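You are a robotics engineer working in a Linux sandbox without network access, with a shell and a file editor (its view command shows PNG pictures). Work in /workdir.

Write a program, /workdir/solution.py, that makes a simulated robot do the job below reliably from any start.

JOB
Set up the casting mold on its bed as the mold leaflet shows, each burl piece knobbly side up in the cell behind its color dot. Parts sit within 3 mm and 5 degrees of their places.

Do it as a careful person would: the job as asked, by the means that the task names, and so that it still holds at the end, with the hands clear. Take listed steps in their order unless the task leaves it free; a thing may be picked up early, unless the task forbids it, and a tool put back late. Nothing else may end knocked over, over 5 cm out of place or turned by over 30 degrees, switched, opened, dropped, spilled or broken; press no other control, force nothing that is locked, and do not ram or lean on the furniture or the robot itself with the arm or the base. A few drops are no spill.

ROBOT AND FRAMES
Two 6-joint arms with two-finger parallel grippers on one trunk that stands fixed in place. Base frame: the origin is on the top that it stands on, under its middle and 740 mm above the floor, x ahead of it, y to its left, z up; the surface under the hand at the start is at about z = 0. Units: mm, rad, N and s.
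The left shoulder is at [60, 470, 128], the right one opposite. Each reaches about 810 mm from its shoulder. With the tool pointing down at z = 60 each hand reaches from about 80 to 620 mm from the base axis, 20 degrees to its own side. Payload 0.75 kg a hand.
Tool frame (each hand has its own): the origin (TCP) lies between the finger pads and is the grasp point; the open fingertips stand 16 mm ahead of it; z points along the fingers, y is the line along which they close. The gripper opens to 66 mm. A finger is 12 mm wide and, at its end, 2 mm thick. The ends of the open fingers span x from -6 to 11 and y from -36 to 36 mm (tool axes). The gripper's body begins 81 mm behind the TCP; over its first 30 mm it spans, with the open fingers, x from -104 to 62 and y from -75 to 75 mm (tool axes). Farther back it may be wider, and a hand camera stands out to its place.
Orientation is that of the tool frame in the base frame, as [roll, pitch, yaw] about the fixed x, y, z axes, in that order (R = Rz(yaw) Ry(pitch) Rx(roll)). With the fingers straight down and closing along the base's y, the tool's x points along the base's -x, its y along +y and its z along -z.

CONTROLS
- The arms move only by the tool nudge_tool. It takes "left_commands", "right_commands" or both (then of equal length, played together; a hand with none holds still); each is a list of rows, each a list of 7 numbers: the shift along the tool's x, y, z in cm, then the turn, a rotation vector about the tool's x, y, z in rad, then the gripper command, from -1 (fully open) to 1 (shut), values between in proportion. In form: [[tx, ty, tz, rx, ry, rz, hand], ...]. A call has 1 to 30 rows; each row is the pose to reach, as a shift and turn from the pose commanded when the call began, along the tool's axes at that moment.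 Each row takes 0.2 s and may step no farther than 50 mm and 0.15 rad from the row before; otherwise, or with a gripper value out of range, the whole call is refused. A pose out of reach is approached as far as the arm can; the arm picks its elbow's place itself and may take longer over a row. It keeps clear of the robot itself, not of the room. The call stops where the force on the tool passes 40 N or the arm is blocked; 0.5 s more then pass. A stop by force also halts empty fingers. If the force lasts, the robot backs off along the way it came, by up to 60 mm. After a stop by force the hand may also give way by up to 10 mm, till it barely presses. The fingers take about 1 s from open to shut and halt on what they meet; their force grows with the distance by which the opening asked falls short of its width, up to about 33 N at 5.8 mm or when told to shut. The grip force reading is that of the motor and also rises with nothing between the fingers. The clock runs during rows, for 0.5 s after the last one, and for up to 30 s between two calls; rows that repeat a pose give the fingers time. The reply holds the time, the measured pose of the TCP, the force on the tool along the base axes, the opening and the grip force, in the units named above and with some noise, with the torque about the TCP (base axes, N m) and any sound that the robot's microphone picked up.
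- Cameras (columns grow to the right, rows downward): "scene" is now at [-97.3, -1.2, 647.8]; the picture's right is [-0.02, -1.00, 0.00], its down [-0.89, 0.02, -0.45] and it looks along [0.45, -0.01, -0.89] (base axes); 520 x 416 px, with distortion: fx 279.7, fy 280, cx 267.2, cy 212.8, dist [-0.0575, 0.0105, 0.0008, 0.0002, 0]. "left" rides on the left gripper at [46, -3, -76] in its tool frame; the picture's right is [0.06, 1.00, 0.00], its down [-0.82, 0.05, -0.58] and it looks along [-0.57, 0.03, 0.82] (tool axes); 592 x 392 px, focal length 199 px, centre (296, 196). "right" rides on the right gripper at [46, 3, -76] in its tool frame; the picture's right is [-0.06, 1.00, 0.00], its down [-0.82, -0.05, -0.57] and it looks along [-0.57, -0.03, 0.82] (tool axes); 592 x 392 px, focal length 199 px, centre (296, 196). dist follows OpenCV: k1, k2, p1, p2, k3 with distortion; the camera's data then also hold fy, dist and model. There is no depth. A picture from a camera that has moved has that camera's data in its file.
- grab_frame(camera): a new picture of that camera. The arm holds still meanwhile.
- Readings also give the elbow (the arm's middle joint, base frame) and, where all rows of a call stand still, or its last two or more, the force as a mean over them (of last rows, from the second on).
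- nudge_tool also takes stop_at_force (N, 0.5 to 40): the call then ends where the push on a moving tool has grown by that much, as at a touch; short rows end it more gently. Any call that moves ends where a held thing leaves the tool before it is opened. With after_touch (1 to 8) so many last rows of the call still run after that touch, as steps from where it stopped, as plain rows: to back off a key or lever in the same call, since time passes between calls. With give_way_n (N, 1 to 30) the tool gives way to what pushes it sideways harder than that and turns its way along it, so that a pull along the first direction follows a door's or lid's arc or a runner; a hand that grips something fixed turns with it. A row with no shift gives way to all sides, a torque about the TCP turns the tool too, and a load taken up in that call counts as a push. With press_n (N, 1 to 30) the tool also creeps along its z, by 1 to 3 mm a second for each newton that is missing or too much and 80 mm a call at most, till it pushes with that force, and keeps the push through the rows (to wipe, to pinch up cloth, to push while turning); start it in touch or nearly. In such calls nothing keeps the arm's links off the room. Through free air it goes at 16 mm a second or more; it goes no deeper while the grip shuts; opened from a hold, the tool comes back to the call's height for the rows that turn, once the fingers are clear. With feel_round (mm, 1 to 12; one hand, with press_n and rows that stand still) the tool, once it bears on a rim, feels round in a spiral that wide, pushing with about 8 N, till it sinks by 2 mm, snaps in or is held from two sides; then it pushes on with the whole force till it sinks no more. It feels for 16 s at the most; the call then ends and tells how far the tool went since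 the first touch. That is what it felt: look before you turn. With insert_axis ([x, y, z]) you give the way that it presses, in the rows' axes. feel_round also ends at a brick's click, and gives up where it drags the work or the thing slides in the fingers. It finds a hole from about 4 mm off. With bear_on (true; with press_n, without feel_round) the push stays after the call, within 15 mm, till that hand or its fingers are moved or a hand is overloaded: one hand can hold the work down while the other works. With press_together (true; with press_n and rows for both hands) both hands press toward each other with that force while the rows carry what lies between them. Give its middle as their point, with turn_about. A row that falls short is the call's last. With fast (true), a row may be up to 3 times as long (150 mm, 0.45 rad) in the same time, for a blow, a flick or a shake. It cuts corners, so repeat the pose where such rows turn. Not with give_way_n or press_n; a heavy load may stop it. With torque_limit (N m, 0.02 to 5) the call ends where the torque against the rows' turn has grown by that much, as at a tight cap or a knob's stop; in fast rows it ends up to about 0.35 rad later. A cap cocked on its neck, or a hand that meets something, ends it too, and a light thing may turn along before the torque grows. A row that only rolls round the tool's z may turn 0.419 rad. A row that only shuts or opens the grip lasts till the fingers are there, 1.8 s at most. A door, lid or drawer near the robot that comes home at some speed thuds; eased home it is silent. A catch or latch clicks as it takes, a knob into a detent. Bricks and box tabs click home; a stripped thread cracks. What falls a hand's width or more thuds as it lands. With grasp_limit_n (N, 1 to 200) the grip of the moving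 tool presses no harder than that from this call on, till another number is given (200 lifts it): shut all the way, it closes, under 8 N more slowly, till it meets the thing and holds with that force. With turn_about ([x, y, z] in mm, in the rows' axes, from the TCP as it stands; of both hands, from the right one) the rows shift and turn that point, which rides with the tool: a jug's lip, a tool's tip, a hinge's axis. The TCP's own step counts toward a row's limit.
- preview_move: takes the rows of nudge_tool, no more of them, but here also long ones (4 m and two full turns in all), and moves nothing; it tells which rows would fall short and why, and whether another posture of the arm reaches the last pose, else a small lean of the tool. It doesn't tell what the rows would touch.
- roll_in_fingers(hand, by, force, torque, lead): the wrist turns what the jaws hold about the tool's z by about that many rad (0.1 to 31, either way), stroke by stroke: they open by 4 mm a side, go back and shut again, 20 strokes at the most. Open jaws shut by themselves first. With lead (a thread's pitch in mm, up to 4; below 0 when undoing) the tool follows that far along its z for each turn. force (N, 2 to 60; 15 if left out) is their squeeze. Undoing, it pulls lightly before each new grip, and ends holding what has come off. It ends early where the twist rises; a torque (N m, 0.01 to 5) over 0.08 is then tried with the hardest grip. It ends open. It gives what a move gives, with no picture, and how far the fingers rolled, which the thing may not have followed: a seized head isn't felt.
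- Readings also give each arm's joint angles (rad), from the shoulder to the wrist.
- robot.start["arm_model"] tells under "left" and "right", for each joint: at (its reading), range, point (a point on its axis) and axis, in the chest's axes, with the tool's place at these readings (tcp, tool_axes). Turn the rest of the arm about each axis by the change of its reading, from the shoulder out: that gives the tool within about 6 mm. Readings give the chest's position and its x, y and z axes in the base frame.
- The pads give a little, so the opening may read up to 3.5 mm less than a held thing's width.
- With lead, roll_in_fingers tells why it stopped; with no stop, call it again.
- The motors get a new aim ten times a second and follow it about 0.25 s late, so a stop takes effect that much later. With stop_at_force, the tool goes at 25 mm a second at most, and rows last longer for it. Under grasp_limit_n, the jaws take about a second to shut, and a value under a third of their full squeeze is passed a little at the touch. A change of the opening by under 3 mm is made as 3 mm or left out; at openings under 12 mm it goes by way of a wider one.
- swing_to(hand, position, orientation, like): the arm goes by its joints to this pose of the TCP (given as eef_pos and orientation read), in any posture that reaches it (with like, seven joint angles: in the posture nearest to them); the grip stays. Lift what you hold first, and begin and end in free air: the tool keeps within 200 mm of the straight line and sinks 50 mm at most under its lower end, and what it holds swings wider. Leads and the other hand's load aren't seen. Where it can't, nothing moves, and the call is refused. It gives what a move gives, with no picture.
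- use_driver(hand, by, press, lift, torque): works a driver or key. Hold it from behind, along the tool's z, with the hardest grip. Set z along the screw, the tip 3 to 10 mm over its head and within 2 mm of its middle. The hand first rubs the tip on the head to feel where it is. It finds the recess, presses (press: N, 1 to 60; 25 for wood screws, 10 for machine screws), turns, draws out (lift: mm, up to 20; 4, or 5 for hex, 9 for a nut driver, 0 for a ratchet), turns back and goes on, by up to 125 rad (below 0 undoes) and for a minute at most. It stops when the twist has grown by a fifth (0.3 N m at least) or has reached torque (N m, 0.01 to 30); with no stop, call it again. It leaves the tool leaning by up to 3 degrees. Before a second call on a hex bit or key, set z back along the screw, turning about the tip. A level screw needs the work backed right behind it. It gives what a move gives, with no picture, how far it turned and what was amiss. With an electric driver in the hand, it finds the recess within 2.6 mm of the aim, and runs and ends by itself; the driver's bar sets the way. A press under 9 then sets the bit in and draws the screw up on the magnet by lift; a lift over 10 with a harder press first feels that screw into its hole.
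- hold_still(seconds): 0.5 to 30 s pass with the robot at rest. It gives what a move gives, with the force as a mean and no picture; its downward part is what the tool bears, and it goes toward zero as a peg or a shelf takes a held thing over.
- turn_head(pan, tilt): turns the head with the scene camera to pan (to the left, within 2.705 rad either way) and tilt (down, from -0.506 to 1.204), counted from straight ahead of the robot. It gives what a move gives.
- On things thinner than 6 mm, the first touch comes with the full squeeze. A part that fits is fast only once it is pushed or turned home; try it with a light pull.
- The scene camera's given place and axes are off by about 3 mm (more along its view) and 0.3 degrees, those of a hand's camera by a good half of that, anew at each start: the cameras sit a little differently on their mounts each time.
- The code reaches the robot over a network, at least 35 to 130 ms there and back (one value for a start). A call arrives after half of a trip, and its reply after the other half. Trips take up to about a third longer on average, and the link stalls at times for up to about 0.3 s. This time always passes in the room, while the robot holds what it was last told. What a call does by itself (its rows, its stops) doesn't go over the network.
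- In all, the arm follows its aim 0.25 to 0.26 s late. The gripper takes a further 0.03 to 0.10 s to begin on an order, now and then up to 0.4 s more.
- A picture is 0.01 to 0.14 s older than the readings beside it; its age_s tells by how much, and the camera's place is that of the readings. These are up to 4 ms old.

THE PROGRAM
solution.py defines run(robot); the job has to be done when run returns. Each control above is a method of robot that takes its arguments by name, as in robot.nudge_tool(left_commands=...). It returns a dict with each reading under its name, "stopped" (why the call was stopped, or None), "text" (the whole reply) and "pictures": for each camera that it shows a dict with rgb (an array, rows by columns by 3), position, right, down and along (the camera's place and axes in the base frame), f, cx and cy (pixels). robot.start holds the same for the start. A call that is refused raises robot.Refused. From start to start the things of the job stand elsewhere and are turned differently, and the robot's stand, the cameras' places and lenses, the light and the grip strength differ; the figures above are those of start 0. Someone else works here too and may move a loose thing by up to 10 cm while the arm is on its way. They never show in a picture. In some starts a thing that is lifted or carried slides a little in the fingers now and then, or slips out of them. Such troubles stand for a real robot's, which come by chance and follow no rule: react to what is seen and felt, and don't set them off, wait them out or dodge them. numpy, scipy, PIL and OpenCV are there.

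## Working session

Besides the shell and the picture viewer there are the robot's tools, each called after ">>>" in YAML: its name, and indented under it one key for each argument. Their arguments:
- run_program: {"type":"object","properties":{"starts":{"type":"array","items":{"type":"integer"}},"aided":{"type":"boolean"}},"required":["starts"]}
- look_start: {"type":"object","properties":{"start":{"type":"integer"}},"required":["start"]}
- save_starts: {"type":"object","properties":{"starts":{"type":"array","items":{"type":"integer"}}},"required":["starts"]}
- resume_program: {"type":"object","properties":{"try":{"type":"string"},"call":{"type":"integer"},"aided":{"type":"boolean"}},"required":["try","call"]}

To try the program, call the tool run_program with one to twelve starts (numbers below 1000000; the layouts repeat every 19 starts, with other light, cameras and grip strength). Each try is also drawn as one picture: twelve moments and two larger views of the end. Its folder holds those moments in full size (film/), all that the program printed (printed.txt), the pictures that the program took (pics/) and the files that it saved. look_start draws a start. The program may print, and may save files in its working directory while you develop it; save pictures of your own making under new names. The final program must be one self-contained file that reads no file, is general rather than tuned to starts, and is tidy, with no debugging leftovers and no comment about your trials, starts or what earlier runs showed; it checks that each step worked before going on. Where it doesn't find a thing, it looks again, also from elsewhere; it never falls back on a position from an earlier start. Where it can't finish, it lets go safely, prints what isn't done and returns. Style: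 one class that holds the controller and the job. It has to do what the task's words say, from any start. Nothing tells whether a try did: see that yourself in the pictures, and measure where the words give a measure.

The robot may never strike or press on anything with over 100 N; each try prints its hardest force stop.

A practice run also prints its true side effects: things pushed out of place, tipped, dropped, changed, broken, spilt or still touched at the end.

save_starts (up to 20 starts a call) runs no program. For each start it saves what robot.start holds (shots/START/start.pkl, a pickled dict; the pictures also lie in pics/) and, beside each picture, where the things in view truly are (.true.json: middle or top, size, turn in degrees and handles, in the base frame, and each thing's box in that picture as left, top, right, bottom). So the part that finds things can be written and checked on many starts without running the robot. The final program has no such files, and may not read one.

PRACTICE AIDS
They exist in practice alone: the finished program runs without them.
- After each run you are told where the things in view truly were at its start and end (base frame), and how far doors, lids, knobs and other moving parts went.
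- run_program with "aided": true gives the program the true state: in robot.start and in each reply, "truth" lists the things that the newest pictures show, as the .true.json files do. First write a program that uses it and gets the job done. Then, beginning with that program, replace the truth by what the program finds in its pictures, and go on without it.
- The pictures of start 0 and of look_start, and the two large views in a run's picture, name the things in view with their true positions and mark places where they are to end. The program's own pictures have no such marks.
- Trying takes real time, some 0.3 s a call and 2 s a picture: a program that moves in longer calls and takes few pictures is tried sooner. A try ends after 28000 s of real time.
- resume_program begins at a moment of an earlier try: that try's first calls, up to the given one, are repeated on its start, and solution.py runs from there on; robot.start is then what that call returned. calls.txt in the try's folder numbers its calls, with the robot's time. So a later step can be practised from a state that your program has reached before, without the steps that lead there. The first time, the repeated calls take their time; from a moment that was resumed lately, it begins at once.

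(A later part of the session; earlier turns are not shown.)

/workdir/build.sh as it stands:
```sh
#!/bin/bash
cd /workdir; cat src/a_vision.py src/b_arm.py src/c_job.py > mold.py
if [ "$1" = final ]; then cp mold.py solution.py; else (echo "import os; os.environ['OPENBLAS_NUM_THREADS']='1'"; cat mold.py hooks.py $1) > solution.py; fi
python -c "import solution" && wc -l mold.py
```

```bash
cd /workdir && cat src/a_vision.py
```

```text
"""Set up the casting mold: two walls, four dividers, three burl pieces, two yokes.

The scene camera finds the parts roughly. The hand cameras fit box models of the bed and the
parts to the edges in their pictures; each view of the bed also calibrates that arm. A part is
measured in the fingers, steered over its seat, felt into it and checked there by a picture.
Lengths are in mm, angles in rad, and poses are 4 x 4 matrices in the base frame.
"""
from functools import partial
from itertools import permutations, product
from types import SimpleNamespace as Record

import cv2
import numpy as np
from scipy.spatial.distance import cdist
from scipy.spatial.transform import Rotation

PI = np.pi
HANDS = ('left', 'right')


# ------------------------------------------------------------------ poses

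def pose(position=(0, 0, 0), rotation=None):
    result = np.eye(4)
    result[:3, 3] = position
    if rotation is not None:
        result[:3, :3] = rotation
    return result


def shift(x=0, y=0, z=0):
    return pose((x, y, z))


def turn(x=0, y=0, z=0):
    """The pose that turns by this rotation vector."""
    return pose(rotation=cv2.Rodrigues(np.array([x, y, z], float))[0])


def inverse(frame):
    return pose(-frame[:3, :3].T @ frame[:3, 3], frame[:3, :3].T)


def carry(frame, points):
    """Points that are given in a frame, in the axes that the frame is given in."""
    return np.asarray(points) @ frame[:3, :3].T + frame[:3, 3]


def motion(twist, pivot=(0, 0, 0)):
    """The rigid motion that turns by twist[3:] about the pivot and shifts by twist[:3]."""
    return pose(np.add(pivot, twist[:3])) @ turn(*twist[3:]) @ pose(np.negative(pivot))


def offset(frame, origin):
    """The twist about its own origin that takes one pose (origin) to another (frame)."""
    rotation = Rotation.from_matrix(frame[:3, :3] @ origin[:3, :3].T)
    return np.r_[frame[:3, 3] - origin[:3, 3], rotation.as_rotvec()]


def spread(sigmas, frame=None):
    """The covariance of a twist whose six sigmas are given along a frame's axes."""
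    axes = np.eye(6) if frame is None else np.kron(np.eye(2), frame[:3, :3])
    return (axes * np.square(sigmas)) @ axes.T


# ------------------------------------------------------------------ the things of the job

MAT, SLATE, WHITE, RED = (95, 130, 105), (72, 75, 80), (225, 239, 242), (190, 70, 55)
WOOD = (165, 143, 95)
DYES = {'blue': (66, 124, 185), 'orange': (195, 130, 55), 'purple': (130, 88, 170)}
MAT_TOP, HOLDER_FLOOR, HOLDER_TOP, GROOVE_FLOOR, BED_TOP = 1.1, 5, 15, 8.4, 14.1
WALL_Y, SLOT_X, CELL_X, NOTCH_X = 41, (-57, -19, 19, 57), (-38, 0, 38), 73
WALL_HEIGHT, NOTCH_FLOOR, YOKE_LEG = 46, 41, 23


def creases(boxes):
    """The ends of the creases of a union of boxes."""
    grid = [np.unique(boxes[:, axis]) for axis in range(3)]
    cells = np.stack(np.meshgrid(*[(g[1:] + g[:-1]) / 2 for g in grid], indexing='ij'), -1)
    cells = cells[..., None, :]
    solid = np.pad(((cells > boxes[..., 0]) & (cells < boxes[..., 1])).all(-1).any(-1), 1)
    lines = []
    for a, b, c in ((0, 1, 2), (1, 2, 0), (2, 0, 1)):
        bend = np.diff(np.diff(solid.transpose(a, b, c).astype(int), axis=1), axis=2) != 0
        for j, k in zip(*np.nonzero(bend.any(0))):
            for ends in grid[a][np.flatnonzero(np.diff(bend[:, j, k]))].reshape(-1, 2):
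                line = np.zeros((2, 3))
                line[:, a], line[:, b], line[:, c] = ends, grid[b][j], grid[c][k]
                lines.append(line)
    return lines


def ring(x, y, z):
    """The sides of a level polygon with these corners."""
    corners = np.c_[x, y, np.full(len(x), z)]
    return list(zip(corners, np.roll(corners, 1, axis=0)))


def make_shape(kind, colour, boxes, dots=(), lines=(), steps=(2, 2, 2), rough=0):
    """A model made of boxes, long along its x and standing on its z = 0, with dots on top.

    Its creases and the further lines are sampled at a step that depends on their direction.
    Its top may be rough by so many mm.
    """
    boxes = np.array(boxes, float).reshape(-1, 3, 2)
    low, high = boxes[..., 0].min(0), boxes[..., 1].max(0)
    lines = creases(boxes) + list(lines)
    angles = np.linspace(0, 2 * PI, 32, endpoint=False)
    for x, y, radius, _ in dots:
        lines += ring(x + radius * np.cos(angles), y + radius * np.sin(angles), high[2] + .4)
    points, directions = [], []
    for first, last in lines:
        length = np.linalg.norm(last - first)
        direction = (last - first) / length
        step = steps[np.abs(direction).argmax()]
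        count = max(1, int((length - 1) / step))
        points += [(first + last) / 2 + (k - (count - 1) / 2) * step * direction for k in range(count)]
        directions += [direction] * count
    corners = np.array([(x, y, z) for x in (low[0], high[0]) for y in (low[1], high[1])
                        for z in (low[2], high[2])])
    points = np.array(points)
    return Record(kind=kind, colour=np.array(colour, float), boxes=boxes, dots=dots,
                  points=points, directions=np.array(directions), corners=corners,
                  slack=rough * (points[:, 2] > high[2] - 3), size=high - low, middle=(low + high) / 2)


def make_bed(dyes):
    """The bed with dots of these dyes, from left to right."""
    lands = ((-75, -WALL_Y - 6.5), (-WALL_Y + 6.5, WALL_Y - 6.5), (WALL_Y + 6.5, 70))
    boxes = [(-110, 110, -75, 70, MAT_TOP, GROOVE_FLOOR)]
    boxes += [(-110, 110, *land, MAT_TOP, BED_TOP) for land in lands]
    boxes += [(*end, -75, 70, MAT_TOP, BED_TOP) for end in ((-110, -85.5), (85.5, 110))]
    dots = [(x, -62, 8, dye) for x, dye in zip(CELL_X, dyes)]
    return make_shape('bed', SLATE, boxes, dots, steps=(3, 3, 3))


def make_wall():
    """The slots are in the wall's +y face."""
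    inner, outer = NOTCH_X - 7.5, NOTCH_X + 7.5
    cuts = [-85, -outer, -inner, *(x + s for x in SLOT_X for s in (-4.5, 4.5)), inner, outer, 85]
    boxes = [(*land, -6, 6, 0, WALL_HEIGHT) for land in np.reshape(cuts, (-1, 2))]
    boxes += [(-inner, inner, -6, 2, 0, WALL_HEIGHT), (-85, -inner, -6, 6, 0, NOTCH_FLOOR),
              (inner, 85, -6, 6, 0, NOTCH_FLOOR)]
    return make_shape('wall', WHITE, boxes)


BED, WALL = make_bed(DYES), make_wall()
DIVIDER = make_shape('divider', WHITE, [(-38.5, 38.5, -4, 4, 0, 39)], steps=(2, .5, 2),
                     lines=ring((-37.5, 37.5, 37.5, -37.5), (-3, -3, 3, 3), 40))  # a bevelled top
YOKE = make_shape('yoke', RED, [(-57, 57, -6.8, 6.8, YOKE_LEG, 40), (-57, -48, -6.8, 6.8, 0, 40),
                                (48, 57, -6.8, 6.8, 0, 40)], steps=(2, 1, 2))
BURLS = {dye: make_shape('burl', colour, [(-29, 29, -12.5, 12.5, 0, 31)], rough=1)
         for dye, colour in DYES.items()}

UPRIGHT, LYING, ON_END = turn(), turn(x=PI / 2), turn(y=PI / 2)
RESTS = (UPRIGHT, LYING, inverse(LYING), ON_END, inverse(ON_END), LYING @ LYING)


def about_middle(shape, rotation):
    """A rotation of a shape about its middle, as a pose in the shape's frame."""
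    return pose(shape.middle) @ rotation @ pose(-shape.middle)


def middle_of(body):
    return carry(body.pose, body.shape.middle)


def extent(shape, rest):
    """The length, width and height of a shape that is turned from upright by one of the RESTS."""
    return np.abs(rest[:3, :3]) @ shape.size


def resting(shape, rest):
    """The pose of the shape that rests like this on the plane z = 0."""
    return shift(z=extent(shape, rest)[2] / 2) @ rest @ pose(-shape.middle)


def rest_of(frame):
    """Which of the RESTS a pose is nearest to."""
    return max(RESTS, key=lambda rest: rest[2, :3] @ frame[2, :3])


def tilt_of(frame):
    return np.arccos(min(rest_of(frame)[2, :3] @ frame[2, :3], 1))


def stands(frame):
    return rest_of(frame) is UPRIGHT and tilt_of(frame) < .12


# ------------------------------------------------------------------ pictures

def hue(rgb):
    light = np.log(np.maximum(rgb, 8))
    return light[..., ::2] - light[..., 1:2]


def make_view(picture):
    """A picture without distortion and colour cast, with its camera's pose as it is read."""
    lens = np.array([[picture['f'], 0, picture['cx']],
                     [0, picture.get('fy', picture['f']), picture['cy']], [0, 0, 1]], float)
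    rgb = picture['rgb']
    if 'dist' in picture:
        rgb = cv2.undistort(rgb, lens, np.array(picture['dist'], float))
    else:
        lens[:2, 2] -= .5
    image = rgb.astype(np.float32)
    red, green, blue = image.transpose(2, 0, 1)
    mat = (green > 1.15 * red) & (green > 1.08 * blue) & (green > 60)
    if mat.sum() > 1500:
        image *= (MAT / np.median(image[mat], axis=0)).astype(np.float32)
    axes = np.array([picture['right'], picture['down'], picture['along']]).T
    return Record(image=image, focal=np.diag(lens)[:2], centre=lens[:2, 2],
                  camera=pose(picture['position'], Rotation.from_matrix(axes).as_matrix()),
                  clear=np.ones(image.shape[:2], np.float32), only=None)


def mask_fingers(view, gap):
    """Mark the part of a hand camera's picture that the fingers cover."""
    shut = np.array([(0, 152), (-85, 189), (-132, 184), (-180, 215), (-195, 310), (-330, 395),
                     (-42, 395), (-31, 370), (-2, 190)])
    wide = np.array([(-69, 148), (-235, 184), (-297, 177), (-380, 200), (-400, 310), (-500, 395),
                     (-183, 395), (-135, 340), (-67, 170)])
    outline = shut + (wide - shut) * gap / 66
    cover = np.zeros(view.clear.shape, np.uint8)
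    for side in (1, -1):
        cv2.fillPoly(cover, [np.int32(outline * (side, 1) + (view.centre[0], 0))], 1)
    dark = cv2.GaussianBlur(view.image.max(2), (0, 0), 1) < 80
    cover = cv2.erode(cover, np.ones((17, 17))) | (cv2.dilate(cover, np.ones((27, 27))) & dark)
    view.clear = 1 - cv2.dilate(cover, np.ones((3, 3))).astype(np.float32)


def project(view, points):
    """Pixels and depths of points."""
    local = carry(inverse(view.camera), points)
    depth = np.maximum(local[..., 2:], 1e-3)
    return local[..., :2] / depth * view.focal + view.centre, depth[..., 0]


def rays(view, pixels):
    local = np.c_[(pixels - view.centre) / view.focal, np.ones(len(pixels))]
    return local @ view.camera[:3, :3].T


def at_height(view, pixels, height):
    """The points at a height that these pixels look at."""
    ray, eye = rays(view, pixels), view.camera[:3, 3]
    return eye + ray * ((height - eye[2]) / np.minimum(ray[:, 2], -1e-3))[:, None]


def sample(image, pixels, how=cv2.INTER_LINEAR):
    """The image's values at a 2D array of pixels; zero outside of it."""
    return cv2.remap(image, pixels.astype(np.float32), None, how)


def trace(view, pixels, bodies):
    """Depth and expected colour at these pixels."""
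    ray = rays(view, pixels)
    depth, colour = np.full(len(ray), 1e6), np.tile(np.array(MAT, float), (len(ray), 1))
    for body in bodies:
        outline, ahead = project(view, carry(body.pose, body.shape.corners))
        near = np.arange(len(ray))
        if ahead.min() > 1:
            near = near[((pixels >= outline.min(0)) & (pixels <= outline.max(0))).all(1)]
        eye = carry(inverse(body.pose), view.camera[:3, 3])
        local = ray[near] @ body.pose[:3, :3] + 1e-9
        low, high = ((body.shape.boxes[..., k] - eye).T[:, :, None] / local.T[:, None]
                     for k in (0, 1))
        entry = np.minimum(low, high)
        inside = entry.max(0)
        inside[(inside > np.maximum(low, high).min(0)) | (inside < 0)] = 2e6
        hit = np.flatnonzero(inside.min(0) < depth[near])
        box = inside[:, hit].argmin(0)
        depth[near[hit]] = inside[box, hit]
        upward = np.abs(body.pose[2, entry[:, box, hit].argmax(0)])
        colour[near[hit]] = body.shape.colour * (.55 + .45 * upward[:, None])
        spot = eye + local[hit] * inside[box, hit, None]
        for x, y, radius, dye in body.shape.dots:
            colour[near[hit[np.hypot(spot[:, 0] - x, spot[:, 1] - y) < radius]]] = DYES[dye]
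        if view.only:
            colour[near[hit]] = body.shape.colour if body.shape is view.only else MAT
    return depth, colour


def visible_edges(view, targets, bodies, blind=False):
    """The targets' crease points that should show as a clean step of colour.

    Blind, all points in sight are given, and no step is foretold for them.
    """
    points = np.vstack([carry(t.pose, t.shape.points) for t in targets])
    points[:, 2] = np.maximum(points[:, 2], MAT_TOP)
    along = np.vstack([t.shape.directions @ t.pose[:3, :3].T for t in targets])
    pixels, depth = project(view, points)
    blur = np.hypot(1, np.hstack([t.shape.slack for t in targets]) * view.focal[0] / depth)
    tangent = project(view, points + .1 * along)[0] - pixels
    length = np.linalg.norm(tangent, axis=1)
    inside = (pixels > 3).all(1) & (pixels < np.array(view.clear.shape[::-1]) - 4).all(1)
    keep = np.flatnonzero(inside & (depth > 15) & (length * depth > .02 * view.focal[0]))
    keep = keep[trace(view, pixels[keep], bodies)[0] > depth[keep] - 1.5]
    normals = tangent[keep, ::-1] * (1, -1) / length[keep, None]
    if blind:
        return Record(points=points[keep], pixels=pixels[keep], normals=normals, blur=blur[keep],
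                      contrast=None)
    across = pixels[keep] + np.array([-2.2, -.3, .3, 2.2])[:, None, None] * normals
    colours = trace(view, across.reshape(-1, 2), bodies)[1].reshape(4, -1, 3)
    steps = np.diff(colours, axis=0)
    size = np.linalg.norm(steps, axis=2)
    column, row = across.round().astype(int).transpose(2, 0, 1)
    good = (size[1] > 20) & (size[0] < 10) & (size[2] < 10) & view.clear[row, column].all(0)
    keep = keep[good]
    return Record(points=points[keep], pixels=pixels[keep], normals=normals[good], blur=blur[keep],
                  contrast=steps[1, good],
                  tint=np.linalg.norm(hue(colours[2, good]) - hue(colours[1, good]), axis=1))


def edge_finder(view, edges, reach):
    """A function from shifts along the edges' normals to the way left to the nearest real edge.

    Both are counted in units of the edges' blur.
    """
    ticks = np.arange(-2 * reach - 3, 2 * reach + 4) / 2
    line = edges.pixels[:, None] + ticks[:, None] * edges.normals[:, None]
    side = edges.normals[:, None, ::-1] * (1, -1)
    profile = sum(sample(view.image, line + k * side, cv2.INTER_CUBIC) for k in (-1, 0, 1)) / 3
    if edges.contrast is None:
        step = np.linalg.norm(profile[:, 3:-1] - profile[:, 1:-3], axis=2)
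        real = step[:, 1:-1] > 12
    else:
        change = profile[:, 4:] - profile[:, :-4]
        expected = np.linalg.norm(edges.contrast, axis=1)[:, None]
        step = np.einsum('nsc,nc->ns', change, edges.contrast / expected)
        clear, hues = sample(view.clear, line) > .5, hue(profile)
        tint = np.linalg.norm(hues[:, 6:] - hues[:, :-6], axis=2)
        real = ((step > np.maximum(.2 * expected, .6 * np.linalg.norm(change, axis=2)))[:, 1:-1]
                & (tint >= .22 * edges.tint[:, None]) & clear[:, 5:-1] & clear[:, 1:-5])
    before, here, after = step[:, :-2], step[:, 1:-1], step[:, 2:]
    peak = real & (here >= before) & (here > after)
    ticks = ticks[3:-3]
    place = ticks + .25 * (before - after) / np.minimum(before - 2 * here + after, -1e-6)
    left = np.maximum.accumulate(np.where(peak, place, -1e3), axis=1)
    right = np.minimum.accumulate(np.where(peak, place, 1e3)[:, ::-1], axis=1)[:, ::-1]
    nearest = np.where(ticks - left < right - ticks, left, right)
    rows = np.arange(len(nearest))

    def way_left(shifts):
        columns = np.clip(2 * (shifts * edges.blur + reach) + .5, 0, 4 * reach).astype(int)
        return nearest[rows, columns] / edges.blur - shifts
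    return way_left


def align(view, targets, bodies, pivot, prior, noise=.7, blind=False):
    """The twist about the pivot that lays the targets' edges on those of the picture.

    prior is the covariance of that twist. The result holds the twist, its covariance, how many
    edge points were expected and matched, and the same for the patches of the picture that they
    lie in (extent and cover).
    """
    stiffness = np.linalg.inv(prior)
    twist, moved = np.zeros(6), Record(**vars(view))
    for limit in (45, 6, 3):
        moved.camera = inverse(motion(twist, pivot)) @ view.camera
        edges = visible_edges(moved, targets, bodies, blind)
        if len(edges.pixels) < 10:
            return Record(twist=np.zeros(6), spread=prior, matched=0, expected=0, share=0,
                          cover=0, extent=0)
        local = carry(inverse(moved.camera), edges.points)
        pull = edges.normals * view.focal / local[:, 2:]
        pull = np.c_[pull, -(pull * local[:, :2]).sum(1) / local[:, 2]] @ moved.camera[:3, :3].T
        jacobian = np.c_[pull, np.cross(edges.points - pivot, pull)]
        sigma = np.sqrt(np.einsum('ni,ij,nj->n', jacobian, prior, jacobian))
        reach = int(np.clip(3.5 * np.percentile(sigma, 80) + 2, 3, limit))
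        way_left = edge_finder(moved, edges, reach + int(2 * edges.blur.max() - 2))
        jacobian /= edges.blur[:, None]
        steps = np.zeros((1, 6))
        if reach > 6:
            draws = np.random.default_rng(0).multivariate_normal(twist, 2 * prior, 60 * reach)
            votes = np.exp(-np.square(way_left(draws @ jacobian.T) / (1 + reach / 8))).sum(1)
            steps = np.vstack([steps, draws[np.argsort(-votes)[:12]]])
        for width in np.geomspace(1 + reach / 5, .8, 7):
            miss = way_left(steps @ jacobian.T)
            weighted = jacobian.T / (noise * (1 + np.square(miss / width)))[:, None] ** 2
            hessian = weighted @ jacobian + stiffness
            force = weighted @ miss[..., None] - stiffness @ (twist + steps)[..., None]
            steps = steps + np.linalg.solve(hessian, force)[..., 0]
        hits = np.exp(-np.square(way_left(steps @ jacobian.T) / 1.2))
        total = twist + steps
        best = np.argmax(hits.sum(1) - .5 * np.einsum('ni,ij,nj->n', total, stiffness, total))
        twist, hits = total[best], hits[best]
    _, patch, crowd = np.unique(edges.pixels // 4 @ (1, 1000), return_inverse=True, return_counts=True)
    return Record(twist=twist, spread=np.linalg.inv(hessian[best]), matched=hits.sum(),
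                  expected=len(hits), share=hits.mean(), cover=hits @ (1 / crowd[patch]),
                  extent=len(crowd))


def hue_map(view, colour):
    """For each pixel, how much it has this colour's hue."""
    stray = np.linalg.norm(hue(view.image) - hue(colour), axis=2)
    return np.float32(np.exp(-(stray / (.55 * np.linalg.norm(hue(MAT) - hue(colour)))) ** 4))


def paint_map(view, colour):
    """For each pixel, how much it looks like a lit top face of this colour on the mat."""
    axis = np.subtract(colour, MAT)
    share = (view.image - np.float32(MAT)) @ axis / (axis @ axis)
    return np.float32(np.clip(np.minimum(share, 2.4 - share), 0, 1) * hue_map(view, colour))


def stencil(view, shape):
    """The view with this shape's hue painted flat, and all else as bare mat."""
    cover = cv2.GaussianBlur(cv2.medianBlur(hue_map(view, shape.colour), 3), (0, 0), .6)
    image = np.float32(MAT + cover[..., None] * (shape.colour - MAT))
    return Record(**{**vars(view), 'image': image, 'only': shape})


def silhouette(view, body):
    """A mask of the body's bounding box in the picture."""
    mask = np.zeros(view.clear.shape, np.uint8)
    pixels = project(view, carry(body.pose, body.shape.corners))[0].clip(-5e3, 5e3)
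    return cv2.fillConvexPoly(mask, cv2.convexHull(np.int32(pixels.round())), 1)


def hue_share(view, body, bodies):
    """How much of what should be seen of a body has the body's hue."""
    pixels = np.argwhere(silhouette(view, body) * view.clear > .5)[::5, ::-1]
    others = [other for other in bodies if other is not body]
    column, row = pixels[trace(view, pixels, [body])[0] < trace(view, pixels, others)[0]].T
    return hue_map(view, body.shape.colour)[row, column].sum() / (len(row) + 5)


def is_reversed(view, burl, bodies):
    """Whether a burl piece's outline is wavy at what is taken for its foot, and straight at its top."""
    def bend(values):
        return np.abs(values[:-4] - 2 * values[2:-2] + values[4:])
    view = stencil(view, burl.shape)
    edges = visible_edges(view, [burl], bodies)
    edges.blur[:] = 1
    waves = bend(edge_finder(view, edges, 6)(np.zeros((1, len(edges.blur))))[0])
    in_line = (bend(edges.points).sum(1) < .01) & (waves < 8)
    heights = carry(inverse(burl.pose), edges.points[2:-2])[:, 2]
    foot, top = (waves[in_line & (np.abs(heights - end) < 1.2)] for end in (0, burl.shape.size[2]))
    return min(len(foot), len(top)) > 10 and top.mean() < .38 and foot.mean() > .45


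def top_pattern(shape, rest):
    """42 points along the top of a resting shape, then 48 points just round it."""
    ends = carry(resting(shape, rest), shape.boxes.transpose(0, 2, 1))
    low, high = ends.min(1), ends.max(1)
    spots = np.random.default_rng(0).uniform(low.min(0) - 9, high.max(0) + 9, (3000, 3))
    outside = np.maximum(low - spots[:, None], spots[:, None] - high)[..., :2].max(2)
    distance = outside.min(1)
    spots[:, 2] = np.where(outside <= np.maximum(distance, 0)[:, None], high[:, 2], 0).max(1)
    inner = spots[distance < -1][:42]
    return np.vstack([inner[inner[:, 0].argsort()], spots[(distance > 3) & (distance < 8)][:48]])


def search_top(view, paint, seeds, shape, rest, floor_at):
    """The best score, seed and pose of a resting shape whose top is centred on one of the seeds."""
    placed, pattern = resting(shape, rest), top_pattern(shape, rest)
    height = carry(placed, shape.corners)[:, 2].max()
    floor = floor_at(at_height(view, seeds, height + BED_TOP))
    feet = at_height(view, seeds, height + floor) - (0, 0, height)
    lopsided = shape is YOKE and rest is LYING
    best = Record(score=-2)
    for yaw in np.arange(0, 2 * PI if lopsided else PI, 5 / shape.size[0]):
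        seen = sample(paint, project(view, feet[:, None] + carry(turn(z=yaw), pattern))[0])
        thirds = seen[:, :42].reshape(-1, 3, 14).mean(2)
        scores = (thirds.min(1) + thirds.mean(1)) / 2 - seen[:, 42:].mean(1)
        k = scores.argmax()
        if scores[k] > best.score:
            best = Record(score=scores[k], seed=k, pose=pose(feet[k]) @ turn(z=yaw) @ placed)
    return best


def seeds_in(view, paint):
    """A sample of the pixels of this paint that look at where the arms work."""
    pixels = np.argwhere(paint > .45)[:, ::-1].astype(float)
    spots = at_height(view, pixels, 30)
    pixels = pixels[(spots[:, 0] > -40) & (spots[:, 0] < 680) & (np.abs(spots[:, 1]) < 530)]
    return np.random.default_rng(0).permutation(pixels)[:1200]


def find_bed(view):
    """The bed in the scene camera's picture, with its pose and the order of its dots, or None."""
    paint = np.minimum(1.7 * paint_map(view, SLATE), 1)
    seeds = seeds_in(view, cv2.blur(paint, (21, 21)) * .7)
    seeds = seeds[at_height(view, seeds, BED_TOP)[:, 0] > 120]
    if not len(seeds):
        return None
    rough = search_top(view, paint, seeds, BED, UPRIGHT, lambda spots: np.full(len(spots), MAT_TOP))
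    choices = []
    for yaw in (0, PI):
        bed = Record(shape=BED, pose=rough.pose @ about_middle(BED, turn(z=yaw)))
        fit = align(view, [bed], [bed], bed.pose[:3, 3], spread((6, 6, .01, 1e-4, 1e-4, .05)))
        found = motion(fit.twist, bed.pose[:3, 3]) @ bed.pose
        dots = project(view, carry(found, [(x, y, BED_TOP) for x, y, _, _ in BED.dots]))[0]
        shown = {dye: sample(paint_map(view, colour), dots[None])[0] for dye, colour in DYES.items()}
        choices += [(np.mean([shown[dye][k] for k, dye in enumerate(dyes)]) * fit.share, found, dyes)
                    for dyes in permutations(DYES)]
    score, found, dyes = max(choices, key=lambda choice: choice[0])
    return Record(shape=make_bed(dyes), pose=found) if score > .3 else None


def find_leaflets(view):
    """A mask of the big white sheets, and the foot line of the nearest one as two points."""
    white = np.uint8(paint_map(view, WHITE) > .4)
    _, labels, stats, middles = cv2.connectedComponentsWithStats(white)
    sheets, feet = np.zeros_like(white), []
    for label in 1 + np.flatnonzero(stats[1:, cv2.CC_STAT_AREA] > 1500):
        pixels = np.argwhere(labels == label)[:, ::-1]
        if at_height(view, pixels.astype(float), 0)[:, 0].max() < 750:
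            continue
        lowest = np.array([(u, pixels[pixels[:, 0] == u, 1].max() + .5)
                           for u in np.unique(pixels[:, 0])])
        spots = at_height(view, lowest, 0)[:, :2]
        first, second = np.random.default_rng(0).choice(spots, (2, 300))
        normals = (second - first)[:, ::-1] * (1, -1) + 1e-6
        normals /= np.linalg.norm(normals, axis=1)[:, None]
        normals *= np.sign(normals[:, :1])
        behind = np.einsum('kni,ki->kn', spots - first[:, None], normals)
        best = ((np.abs(behind) < 5).sum(1) * (normals[:, 0] > .5)).argmax()
        ends = spots[np.abs(behind[best]) < 5][[0, -1]]
        pixels = pixels[(at_height(view, pixels, 0)[:, :2] - first[best]) @ normals[best] > -4]
        if len(pixels) and np.linalg.norm(ends[1] - ends[0]) > 1:
            cv2.fillConvexPoly(sheets, cv2.convexHull(np.int32(pixels)), 1)
            feet.append(ends)
    return sheets, feet
```

```bash
cd /workdir && cat src/b_arm.py; cat x_resume.py x_rain.py x_over.py; cat mkstate.py
```

```text
# ------------------------------------------------------------------ arms

UPPER_ARM, ELBOW_OFFSET, FOREARM, HAND_LENGTH = 300, 59.5, 300, 199.8
JOINT_LOW, JOINT_HIGH = (-3, -1.75, .1, -2.2, .3, -2.95), (3, 1.17, 2.9, 2.2, 2.15, 2.95)
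FRICTION_LAG = np.array([1.8, 10, 5.5, 2, 2, 2]) * 1e-3
DOWN = turn(y=PI)
FINGERTIP, FULL_GAP, TRAVEL_HEIGHT = 16, 66, 92
CAMERA_MOUNT = {'left': shift(46.4, -2.8, -76) @ turn(-.4901, -.4618, 1.4598),
                'right': shift(46.4, 2.8, -76) @ turn(-.4691, -.4980, 1.5744)}

# Errors of an arm: joint offsets, two sags, its base, its camera's mount, and a local remainder.
ARM_SIGMAS = np.r_[[.03] * 6, [.008] * 2, [3] * 3, [.003] * 3, [.5] * 3, [.002] * 3,
                   [.5] * 3, [.002] * 3]
LOCAL = slice(20, 26)


def tool_pose(shoulder, angles):
    waist, lift, elbow, roll, bend, spin = angles
    return (pose(shoulder) @ turn(z=waist) @ turn(y=lift) @ shift(ELBOW_OFFSET, 0, UPPER_ARM)
            @ turn(y=elbow) @ shift(z=FOREARM) @ turn(z=roll) @ turn(y=bend) @ turn(z=spin)
            @ shift(z=HAND_LENGTH))


def wrist_of(shoulder, tool):
    return tool[:3, 3] - HAND_LENGTH * tool[:3, 2] - shoulder


def joint_angles(shoulder, tool):
    wrist = wrist_of(shoulder, tool)
    upper, skew = np.hypot(UPPER_ARM, ELBOW_OFFSET), np.arctan2(ELBOW_OFFSET, UPPER_ARM)
    cosine = (wrist @ wrist - upper ** 2 - FOREARM ** 2) / (2 * upper * FOREARM)
    fold = np.arccos(np.clip(cosine, -1, .997))
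    waist = np.arctan2(wrist[1], wrist[0])
    lift = (np.arctan2(np.hypot(*wrist[:2]), wrist[2]) - skew
            - np.arctan2(FOREARM * np.sin(fold), upper + FOREARM * np.cos(fold)))
    rest = (turn(z=waist) @ turn(y=lift + fold + skew))[:3, :3].T @ tool[:3, :3]
    return np.array([waist, lift, fold + skew, np.arctan2(rest[1, 2], rest[0, 2]),
                     np.arccos(np.clip(rest[2, 2], -1, 1)), np.arctan2(rest[2, 1], -rest[2, 0])])


def true_tool(arm, reading, errors=None):
    """Where the tool is when it reads like this."""
    errors = arm.errors if errors is None else errors
    angles = joint_angles(arm.shoulder, reading)
    plain = tool_pose(arm.shoulder, angles)
    sag = np.hypot(*wrist_of(arm.shoulder, reading)[:2]) / 500, np.sin(angles[1] + angles[2])
    angles += errors[:6]
    angles[1:3] += errors[6:8] * sag
    return (motion(errors[8:14], (300, 0, 0)) @ tool_pose(arm.shoulder, angles)
            @ inverse(plain) @ reading @ motion(errors[LOCAL]))


def true_camera(arm, reading, errors=None):
    errors = arm.errors if errors is None else errors
    return true_tool(arm, reading, errors) @ CAMERA_MOUNT[arm.name] @ motion(errors[14:20])


def reading_for(arm, tool):
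    """What the arm has to read for its tool to be at this pose."""
    reading = tool
    for _ in range(4):
        reading = reading @ inverse(true_tool(arm, reading)) @ tool
    return reading


def hand_points(gap):
    """Points on the fingers and the gripper's body, in the tool's frame."""
    points = [(x, y, z) for x in np.linspace(-104, 62, 7) for y in np.linspace(-75, 75, 6)
              for z in (-81, -125)]
    points += [(x, y, -68) for x in (35, 60) for y in (-20, 20)]
    for back in (0, 5, 10, 16, 24, 34, 46, 60, 75):
        width, thickness = 5 + .28 * back, 2 + .45 * back
        points += [(x, side * (gap / 2 + y), FINGERTIP - back) for side in (1, -1)
                   for x in (-width, 0, width) for y in (0, thickness)]
    return np.array(points)


def distances(points, body):
    """From each point to the body; negative inside it."""
    local = carry(inverse(body.pose), points)[:, None]
    outside = np.maximum(body.shape.boxes[..., 0] - local, local - body.shape.boxes[..., 1])
    return (np.linalg.norm(np.maximum(outside, 0), axis=2) + np.minimum(outside.max(2), 0)).min(1)


def raised(frame, height):
    return shift(z=height) @ frame
# dev harness: goes on from a moment of an earlier run with that run's state
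def run(robot):
    import json; _sys.path.insert(0, '/workdir'); import rj
    name, n = json.load(open('/workdir/tmp/resume.json'))
    cache = f'/workdir/tmp/state_{name}_{n}.pkl'
    if not _os.path.exists(cache):
        m, old = rj.job(name, n)
        _pk.dump((old.robot.start, old.arms, old.bed, old.seats, old.parts, old.leaflets, old.scene), open(cache, 'wb'))
    start, arms, bed, seats, parts, leaflets, scene = _pk.load(open(cache, 'rb'))
    cv2.setNumThreads(1); r = _Rec(robot); r.start = start; job = _Dev(r)
    job.set_bed(bed)
    for new, old in zip(job.parts, parts):
        new.pose = old.pose
        for a, b in zip(job.seats, seats):
            if b.part is old: a.part, new.seat = new, a
        for arm in arms:
            if arm.held is old: arm.held = new
    job.arms, job.leaflets, job.scene, job.troubles = arms, leaflets, scene, 1
    try: job.run()
    finally:
        _pk.dump((r.start, r.log), open('log.pkl', 'wb')); print('cpu %.0f calls %d' % (_tm.process_time(), r.n))
# data only: drops every burl and yoke over its seat, with no recovery
def _rain(s, arm, seat, nominal):
    rng = np.random.default_rng(int(_tm.time()) + s.robot.n); k = seat.shape.kind
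    lean = leaning(seat.shape, slides_at(seat, nominal)[0])
    goal = shift(*rng.normal(size=2) * rng.choice([3, 20]), seat.depth + rng.uniform(22, 45) + YOKE_LEG * (k == 'yoke')) @ nominal @ lean
    s.travel(arm, goal @ inverse(arm.hold))
    part = arm.held; arm.held = None; s.set_gap(arm, min(arm.gap + 12, 66)); s.robot.hold_still(seconds=1); part.pose = nominal
    s.look_from(arm, s.viewpoint(arm, -20, 20, 135, 0, 0), 15); s.p('RAIN', seat.name)
_Dev.insert = _Dev.lay_in = _rain
def _conf(s, arm, part, seat): seat.part, part.seat = part, seat; return True
_Dev.confirm = _conf
_Dev.check_mold = lambda s: None
# test harness: lets go of some parts over the mold
_N = {}
def _over(name):
    inner = getattr(_Dev, name)
    def f(s, arm, seat, nominal):
        if 'rng' not in _N:
            _N['rng'] = rng = np.random.default_rng(int(abs(s.robot.start['left_eef_pos'][0]) * 1e3))
            _N['when'] = {'wall': [2], 'divider': [int(rng.integers(1, 5))], 'burl': [int(rng.integers(1, 4))], 'yoke': [int(rng.integers(1, 3))]}
        k = seat.shape.kind; _N[k] = _N.get(k, 0) + 1; rng = _N['rng']
        if _N[k] in _N['when'][k]:
            lean = leaning(seat.shape, slides_at(seat, nominal)[0])
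            goal = shift(*rng.normal(size=2) * rng.choice([3, 25]), seat.depth + rng.uniform(25, 45) + YOKE_LEG * (k == 'yoke')) @ nominal @ lean
            s.travel(arm, goal @ inverse(arm.hold))
            part = arm.held; arm.held = None; s.set_gap(arm, min(arm.gap + 12, 66)); s.robot.hold_still(seconds=1); part.pose = None
            raise Trouble('TEST DROP ' + k)
        return inner(s, arm, seat, nominal)
    setattr(_Dev, name, f)
_over('insert'); _over('lay_in')
import sys, pickle, rj
name, n = sys.argv[1], int(sys.argv[2])
m, old = rj.job(name, n)
pickle.dump((old.robot.start, old.arms, old.bed, old.seats, old.parts, old.leaflets, old.scene), open(f'/workdir/tmp/state_{name}_{n}.pkl', 'wb')); print(name, old.robot.n)
```

```bash
cd /workdir && ./build.sh final && cat res.sh && cat hooks.py | head -120
```

```text
1763 mold.py
#!/bin/bash
# usage: res.sh NNN : compact course of each start of a batch
for d in runs/$1_start*; do echo -n "${d#runs/}: "; grep -E "FEEL|SEATED|CHECKED|RECOVER|SLID|^\[[0-9]+\] TEXT|RELAY|MEET" $d/dbg.txt | awk '/FEEL/{printf "%s", ($NF=="True"?"+":"-")} /SEATED/{printf "%s%s%s ", substr($4,1,1),substr($5,1,1),(/True/?"":"!")} /CHECKED.*False/{printf "?"} /RECOVER/{printf "R%s] ",$1} /SLID/{printf "~"} /TEXT/{printf "T"} /RELAY/{printf "down "} /MEET/{printf "meet "} END{print ""}'; done


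# ================================================================== DEV HOOKS
import sys as _sys, pickle as _pk, time as _tm, os as _os, traceback as _tb
np.set_printoptions(precision=2, suppress=True, linewidth=200)
_DEG = np.array([1, 1, 1, 57.3, 57.3, 57.3])
_f = None
def _log(*a):
    global _f
    if _f is None: _f = open('dbg.txt', 'w')
    print(*a, file=_f, flush=True)
class _Rec:
    def __init__(s, robot):
        s._r = robot; s.start = robot.start; s.Refused = robot.Refused; s.log = []; s.n = 0; s.truth = None; s.t = 0
    def __getattr__(s, name):
        def call(**kw):
            s.n += 1
            r = getattr(s._r, name)(**kw); s.log.append((name, kw, r)); s.truth = r.get('truth', s.truth); s.t = r.get('time', s.t)
            if r.get('stopped') or 'sound' in r.get('text', '').lower() or 'short' in r.get('text', '').lower(): _log(f'[{s.n}] TEXT', r['text'][:330].replace('\n', ' | '))
            return r
        return call
def _overlay(view, bodies, name):
    im = cv2.resize(view.image[..., ::-1].clip(0, 255).astype(np.uint8), None, fx=2, fy=2, interpolation=cv2.INTER_CUBIC)
    for b in bodies:
        for u in visible_edges(view, [b], bodies).pixels:
            cv2.circle(im, tuple(((u + .5) * 32 - 8).astype(int)), 12, (0, 0, 255) if b.shape is not YOKE else (255, 255, 0), -1, cv2.LINE_AA, 4)
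    cv2.drawContours(im, [c * 2 for c in cv2.findContours(np.uint8(view.clear < .5), cv2.RETR_LIST, cv2.CHAIN_APPROX_NONE)[0]], -1, (0, 160, 160), 1)
    _os.makedirs('dbg', exist_ok=True); cv2.imwrite(f'dbg/{name}.jpg', im, [cv2.IMWRITE_JPEG_QUALITY, 88])
_align = align
_last = []
def align(*a, **k):
    f = _align(*a, **k); _last.append(f); return f
class _Dev(MoldSetter):
    def p(s, *a): _log(f'[{s.robot.n} {s.robot.t:.0f}s]', *a)
    def survey(s, *a, **k):
        r = super().survey(*a, **k); _overlay(s.scene, s.bodies(), f'{s.robot.n:04d}_scene')
        s.p('survey', s.bed.pose[:2, 3], [(q.shape.kind, None if q.pose is None else (carry(q.pose, q.shape.middle).round().astype(int).tolist(), round(q.pose[2, 2]))) for q in s.parts if q.seat is None]); return r
    def look(s, arm, *a, **k):
        s.view = None
        try: return super().look(arm, *a, **k)
        finally: _overlay(s.view, s.bodies(), f'{s.robot.n:04d}_{arm.name}')
    def calibrate(s, arm, view):
        s.view = view; ok = super().calibrate(arm, view); f = _last[-1]
        s.p('  cal', arm.name, bool(ok), f'{f.matched:.0f}/{f.expected}', f.twist * _DEG); return ok
    def measure_held(s, arm, view):
        h = arm.hold; n = len(_last)
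        try: return super().measure_held(arm, view)
        finally: _overlay(view, s.bodies(), f'{s.robot.n:04d}_{arm.name}'); ch = offset(arm.hold, h) * _DEG; s.p('  held' if np.abs(ch).max() < 2 else '  SLID', arm.held.shape.kind, [f'{f.matched:.0f}/{f.expected}' for f in _last[n:]], 'change', ch[::2].round(1), s.true_err(arm.held))
    def identify(s, view, part, *a, **k):
        h = part.pose; n = len(_last); ok = super().identify(view, part, *a, **k)
        s.p('  ident', part.shape.kind, ok, len(_last) - n, [f'{f.matched:.0f}/{f.expected}' for f in sorted(_last[n:], key=lambda f: f.expected / 2 - f.matched)[:3]], offset(part.pose, h) * _DEG, 'z %.1f up' % part.pose[2, 3], part.pose[:3, 2] * 57.3)
        _overlay(view, s.bodies(), f'{s.robot.n:04d}_id'); return ok
    def plan(s, *a, **k):
        t = _tm.process_time(); q = super().plan(*a, **k)
        s.p('plan', q.part.shape.kind, q.part.pose[:2, 3].round(), q.arm.name, q.seat.name if q.seat else 'FALLEN' if q.goal is None else q.goal[:2, 3], 'cost %.0f' % q.cost, 'lean %.0f' % np.degrees(np.arcsin(-q.grasp.tool[2, 0])), 'w', q.grasp.width, '%.1fs' % (_tm.process_time() - t)); return q
    def creep(s, arm, *tw, **k):
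        twist = np.sum(tw, 0)
        try: super().creep(arm, *tw, **k)
        finally:
            e = offset(inverse(s.ref) @ arm.held.pose, np.eye(4)) * _DEG if arm.held and getattr(s, 'ref', None) is not None else offset(arm.tool, s.tgoal) * _DEG
            s.p('    creep', *('%.1f' % v for v in twist * _DEG), '->', *('%.1f' % v for v in e), 'load %.1f' % s.load(arm))
    def descend(s, arm, hold, goal, *a, **k):
        s.tgoal = goal @ inverse(hold); s.p('   descend', a, k); return super().descend(arm, hold, goal, *a, **k)
    def feel_in(s, arm, seat, nominal, *a):
        s.ref = s.aim(seat, nominal); r = super().feel_in(arm, seat, nominal, *a); s.p('FEEL', seat.name, a, r); return r
    def stand_down(s, arm, spot, *a): s.p('RELAY', spot[:2, 3]); s.ref = spot; super().stand_down(arm, spot, *a)
    def let_go(s, arm, *a): s.tgoal = arm.tool; super().let_go(arm, *a)
    def withdraw(s, *a): s.p('withdraw'); super().withdraw(*a)
    def take(s, *a):
        super().take(*a); s.ref = None
    def tap_along(s, arm, *a):
        e = lambda: ' '.join('%.1f' % v for v in offset(inverse(s.ref) @ arm.held.pose, np.eye(4)) * _DEG)
        n = s.robot.n; e0 = e(); super().tap_along(arm, *a); s.p('  TAP', s.robot.n - n, 'calls', e0, '=>', e())
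    def true_err(s, part):
        if not s.robot.truth or part is None: return ''
        mid = carry(part.pose, part.shape.middle)
        c = [t for t in s.robot.truth if part.shape.kind in t['name'] and 'holder' not in t['name'] and 'centre' in t]
        if not c: return ''
        t = min(c, key=lambda t: np.linalg.norm(np.array(t['centre']) - mid))
        return 'truth-est %s tilt %s (%.0f)' % ((np.array(t['centre']) - mid).round(1), t.get('tilt'), np.degrees(np.arccos(min(part.pose[2, 2], 1))))
    def aim(s, seat, nominal):
        s.ref = super().aim(seat, nominal); return s.ref
    def work(s):
        s.ref = None
        try: return super().work()
        except Trouble as t: s.p('RECOVER', t); raise
    def splay(s, view):
        r = super().splay(view); s.p('  SPLAY %.1f' % r, [f'{f.matched:.0f}/{f.expected}' for f in _last[-4:]]); return r
    def meeting(s, giver, taker):
        t = _tm.process_time(); f, g = super().meeting(giver, taker); s.p('MEET', giver.name, f[:3, 3].round(), 'grasp', g.tool[:3, 3].round(), g.width, '%.1fs' % (_tm.process_time() - t)); s.ref = None; s.meet = 2; return f, g
    def fit_part(s, view, part, *a, **k):
        f = super().fit_part(view, part, *a, **k)
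        if getattr(s, 'meet', 0):
            s.meet -= 1; s.p('  taker sees', f'{f.matched:.0f}/{f.expected}', f.twist * _DEG); _overlay(view, [Record(shape=part.shape, pose=f.pose)], f'{s.robot.n:04d}_meet')
        return f
    def grip(s, arm, part, frame, grasp):
        try: super().grip(arm, part, frame, grasp)
        finally: s.p('  grip', arm.name, arm.gap, 'of', grasp.width, (offset(arm.tool, frame @ grasp.tool) * _DEG).round(1))
    def is_seated(s, view, part, seat, *a, **k):
        ok = super().is_seated(view, part, seat, *a, **k)
        s.p('CHECKED' if part.seat else 'SEATED', seat.name, ok, [f'{f.matched:.0f}/{f.expected}' for f in _last[-2:]], '' if part.shape.kind != 'burl' else '%.2f' % hue_share(view, part, s.bodies()), min((offset(inverse(g) @ part.pose, np.eye(4)) * _DEG for g in alike(part.shape, seat.pose)), key=np.linalg.norm))
        _overlay(view, s.bodies(), f'{s.robot.n:04d}_seat'); return ok
def run(robot):
    cv2.setNumThreads(1); r = _Rec(robot); job = _Dev(r)
    try: job.run()
    finally:
        _pk.dump((r.start, r.log), open('log.pkl', 'wb')); print('cpu %.0f calls %d' % (_tm.process_time(), r.n))
_shove = MoldSetter.shove
def _dev_shove(s, part):
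    s.p('SHOVE', part.shape.kind, middle_of(part).round()); s.ref = None; r = _shove(s, part); s.p('SHOVED', r); return r
_Dev.shove = _dev_shove
_askew = MoldSetter.is_askew
def _dev_askew(s, view, part, seat):
    r = _askew(s, view, part, seat)
    if part.shape.kind in ('wall', 'yoke'): s.p('  ASKEW', seat.name, r, ['%.2f' % f.share for f in _last[-3:]])
    return r
_Dev.is_askew = _dev_askew
```

>>> run_program:
  starts: [40,41]

```text
start 40: the program ran to its end; ended at 1480 s after 948 calls; force stops 0; side effects: none; picture: runs/030_start40/film.png
truly, at the start (base frame, mm): slotted side wall middle [144.0, 266.0, 23.0], turned -154.0 degrees; red clamp yoke middle [313.0, 278.0, 20.0], turned -22.0 degrees; slotted side wall middle [143.0, 122.0, 23.0], turned 52.0 degrees; red clamp yoke middle [519.0, 361.0, 20.0], turned 98.0 degrees; white mold divider middle [249.0, -150.0, 25.0], turned -101.0 degrees; white mold divider middle [241.0, -194.0, 25.0], turned -101.0 degrees; white mold divider middle [232.0, -237.0, 25.0], turned -101.0 degrees; white mold divider middle [223.0, -280.0, 25.0], turned -101.0 degrees; blue burl piece middle [452.0, -198.0, 17.0], turned -103.0 degrees; orange burl piece middle [349.0, -212.0, 17.0], turned 85.0 degrees; purple burl piece middle [346.0, -141.0, 17.0], turned -89.0 degrees; divider holder middle [236.0, -215.0, 8.0], turned -101.0 degrees; mold leaflet middle [589.0, 65.0, 133.0], turned -87.0 degrees
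truly, at the end (base frame, mm): slotted side wall middle [351.0, 51.0, 31.0], turned 90.0 degrees; red clamp yoke middle [309.0, 123.0, 47.0], turned -90.0 degrees; slotted side wall middle [269.0, 51.0, 31.0], turned -90.0 degrees; red clamp yoke middle [309.0, -23.0, 47.0], turned 90.0 degrees; white mold divider middle [309.0, 69.0, 34.0], turned 90.0 degrees; white mold divider middle [309.0, 107.0, 34.0], turned -90.0 degrees; white mold divider middle [309.0, -7.0, 34.0], turned -90.0 degrees; white mold divider middle [309.0, 31.0, 34.0], turned 90.0 degrees; blue burl piece middle [310.0, 87.0, 31.0], turned 88.0 degrees; orange burl piece middle [309.0, 50.0, 31.0], turned 89.0 degrees; purple burl piece middle [310.0, 12.0, 31.0], turned 90.0 degrees; white oil strainer middle [303.0, 540.0, 21.0], turned -90.0 degrees; small steel washer middle [245.0, 605.0, 21.0], turned -90.0 degrees; red exhaust valve middle [303.0, 585.0, 17.0], turned -90.0 degrees; short green vane middle [303.0, 630.0, 20.0], turned 0.0 degrees; pump parts board middle [275.0, 645.0, 12.0], turned -90.0 degrees
The mold is set up.

start 41: the program ran to its end; ended at 1521 s after 952 calls; force stops 0; side effects: none; picture: runs/030_start41/film.png
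truly, at the start (base frame, mm): slotted side wall middle [443.0, 374.0, 23.0], turned -177.0 degrees; red clamp yoke middle [452.0, 270.0, 20.0], turned 128.0 degrees; slotted side wall middle [284.0, 268.0, 23.0], turned -72.0 degrees; red clamp yoke middle [394.0, 182.0, 20.0], turned 102.0 degrees; white mold divider middle [241.0, -158.0, 25.0], turned -86.0 degrees; white mold divider middle [245.0, -201.0, 25.0], turned -86.0 degrees; white mold divider middle [248.0, -245.0, 25.0], turned -86.0 degrees; white mold divider middle [251.0, -289.0, 25.0], turned -86.0 degrees; blue burl piece middle [336.0, -175.0, 17.0], turned 144.0 degrees; orange burl piece middle [459.0, -294.0, 17.0], turned 150.0 degrees; purple burl piece middle [417.0, -52.0, 17.0], turned -26.0 degrees; divider holder middle [246.0, -223.0, 8.0], turned -86.0 degrees; mold leaflet middle [580.0, -9.0, 133.0], turned -93.0 degrees; white oil strainer middle [303.0, 540.0, 21.0], turned -90.0 degrees; flat middle plate middle [414.0, 575.0, 15.0], turned -90.0 degrees; plate rest middle [410.0, 575.0, 6.0], turned -90.0 degrees
truly, at the end (base frame, mm): slotted side wall middle [351.0, 51.0, 31.0], turned 90.0 degrees; red clamp yoke middle [310.0, 123.0, 47.0], turned 90.0 degrees; slotted side wall middle [269.0, 51.0, 31.0], turned -90.0 degrees; red clamp yoke middle [309.0, -22.0, 47.0], turned -91.0 degrees; white mold divider middle [310.0, 31.0, 34.0], turned 90.0 degrees; white mold divider middle [309.0, -7.0, 34.0], turned 90.0 degrees; white mold divider middle [310.0, 107.0, 34.0], turned 90.0 degrees; white mold divider middle [309.0, 69.0, 34.0], turned 90.0 degrees; blue burl piece middle [311.0, 87.0, 31.0], turned 88.0 degrees; orange burl piece middle [311.0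, 49.0, 31.0], turned -93.0 degrees; purple burl piece middle [312.0, 12.0, 31.0], turned -90.0 degrees; white oil strainer middle [303.0, 540.0, 21.0], turned -90.0 degrees; small steel washer middle [245.0, 605.0, 21.0], turned -90.0 degrees; red exhaust valve middle [303.0, 585.0, 17.0], turned -90.0 degrees; short green vane middle [303.0, 630.0, 20.0], turned 0.0 degrees; small steel washer middle [245.0, 665.0, 21.0], turned -90.0 degrees
The mold is set up.
```

```bash
cd /workdir && grep -n "SEATED\|plan burl" runs/024_start22/dbg.txt | cut -c1-110 | head -14; time python mkstate.py 024_start22 542 && echo '["024_start22", 542]' > tmp/resume.json && cat x_resume.py x_rain.py > tmp/h.py && ./build.sh tmp/h.py; cat mont.py crop.py | head -50
```

```text
77:[107 189s] SEATED near wall True ['153/158', '153/158']  [ 0.38 -0.42 -0.02  0.07  0.04  0.08]
135:[171 298s] SEATED far wall True ['174/181', '174/181']  [-0.43 -0.21 -0.05 -0.31  0.01  0.08]
210:[251 438s] SEATED divider 4 True ['82/86', '82/86']  [-0.    0.59 -0.04 -0.39  0.    0.08]
293:[340 594s] SEATED divider 3 True ['94/97', '94/98']  [-0.    0.5   0.   -0.25  0.    0.11]
381:[426 735s] SEATED divider 2 True ['88/95', '88/94']  [ 0.    0.03  0.   -0.45 -0.01  0.1 ]
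487:[542 930s] SEATED divider 1 True ['79/86', '81/86']  [-0.    1.02 -0.02  0.51  0.01 -0.41]
489:[542 930s] plan burl [ 338. -174.] right [134.74 -13.53] cost 34 lean 0 w 58.0 1.1s
492:[547 943s] plan burl [ 338. -175.] right [134.74 -13.53] cost 34 lean 0 w 58.0 1.1s
516:[575 992s] plan burl [135. -15.] left blue burl piece cost 19 lean 0 w 58.0 0.1s
519:[580 1002s] plan burl [135. -14.] left blue burl piece cost 19 lean 0 w 58.0 0.1s
572:[639 1093s] SEATED blue burl piece True ['46/54', '47/52'] 0.91 [-0.18 -0.19  0.01 -0.    0.   -0.81]
573:[639 1093s] plan burl [ 459. -292.] right orange burl piece cost 48 lean 10 w 58.0 0.1s
576:[643 1103s] plan burl [ 461. -293.] right orange burl piece cost 47 lean 10 w 58.0 0.1s
651:[729 1239s] SEATED orange burl piece True ['36/52', '42/52'] 0.82 [-1.12 -1.34  3.87 -3.25  1.27  0.24]
024_start22 542
1763 mold.py
import sys
from PIL import Image, ImageDraw
def mont(files,out,cols=3,scale=1):
    ims=[Image.open(f).convert('RGB') for f in files]
    w=max(i.width for i in ims); h=max(i.height for i in ims)
    w=int(w*scale);h=int(h*scale)
    W=Image.new('RGB',(w*cols,h*((len(ims)+cols-1)//cols)))
    for k,i in enumerate(ims):
        i=i.resize((int(i.width*scale),int(i.height*scale)),Image.LANCZOS)
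        ImageDraw.Draw(i).text((3,3),files[k].split('/')[-1],fill=(255,255,0))
        W.paste(i,(w*(k%cols),h*(k//cols)))
    W.save(out)
if __name__=='__main__':
    mont(sys.argv[4:],sys.argv[1],int(sys.argv[2]),float(sys.argv[3]))
import sys,cv2,numpy as np
def crop(f,x0,y0,x1,y1,s,gamma=1.0,grid=True):
    im=cv2.imread(f)[y0:y1,x0:x1]
    im=cv2.resize(im,None,fx=s,fy=s,interpolation=cv2.INTER_CUBIC)
    im=(255*(im/255.)**gamma).astype(np.uint8)
    if grid:
        st=10 if s>=5 else 20
        for x in range((x0//st+1)*st,x1,st):
            u=int((x-x0+.5)*s); cv2.line(im,(u,0),(u,6),(0,255,255),1); cv2.putText(im,str(x),(u-12,18),0,.35,(0,255,255),1)
        for y in range((y0//st+1)*st,y1,st):
            v=int((y-y0+.5)*s); cv2.line(im,(0,v),(6,v),(0,255,255),1); cv2.putText(im,str(y),(8,v+4),0,.35,(0,255,255),1)
    return im
def sheet(ims,out,W=1600):
    rows=[];cur=[];w=0
    for i in ims:
        if w+i.shape[1]>W and cur: rows.append(cur);cur=[];w=0
        cur.append(i);w+=i.shape[1]+4
    rows.append(cur)
    H=sum(max(i.shape[0] for i in r)+4 for r in rows); W=max(sum(i.shape[1]+4 for i in r) for r in rows)
    o=np.zeros((H,W,3),np.uint8);y=0
    for r in rows:
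        x=0
        for i in r: o[y:y+i.shape[0],x:x+i.shape[1]]=i; x+=i.shape[1]+4
        y+=max(i.shape[0] for i in r)+4
    cv2.imwrite(out,o)
real	0m21.379s
user	0m23.959s
sys	0m0.574s
```

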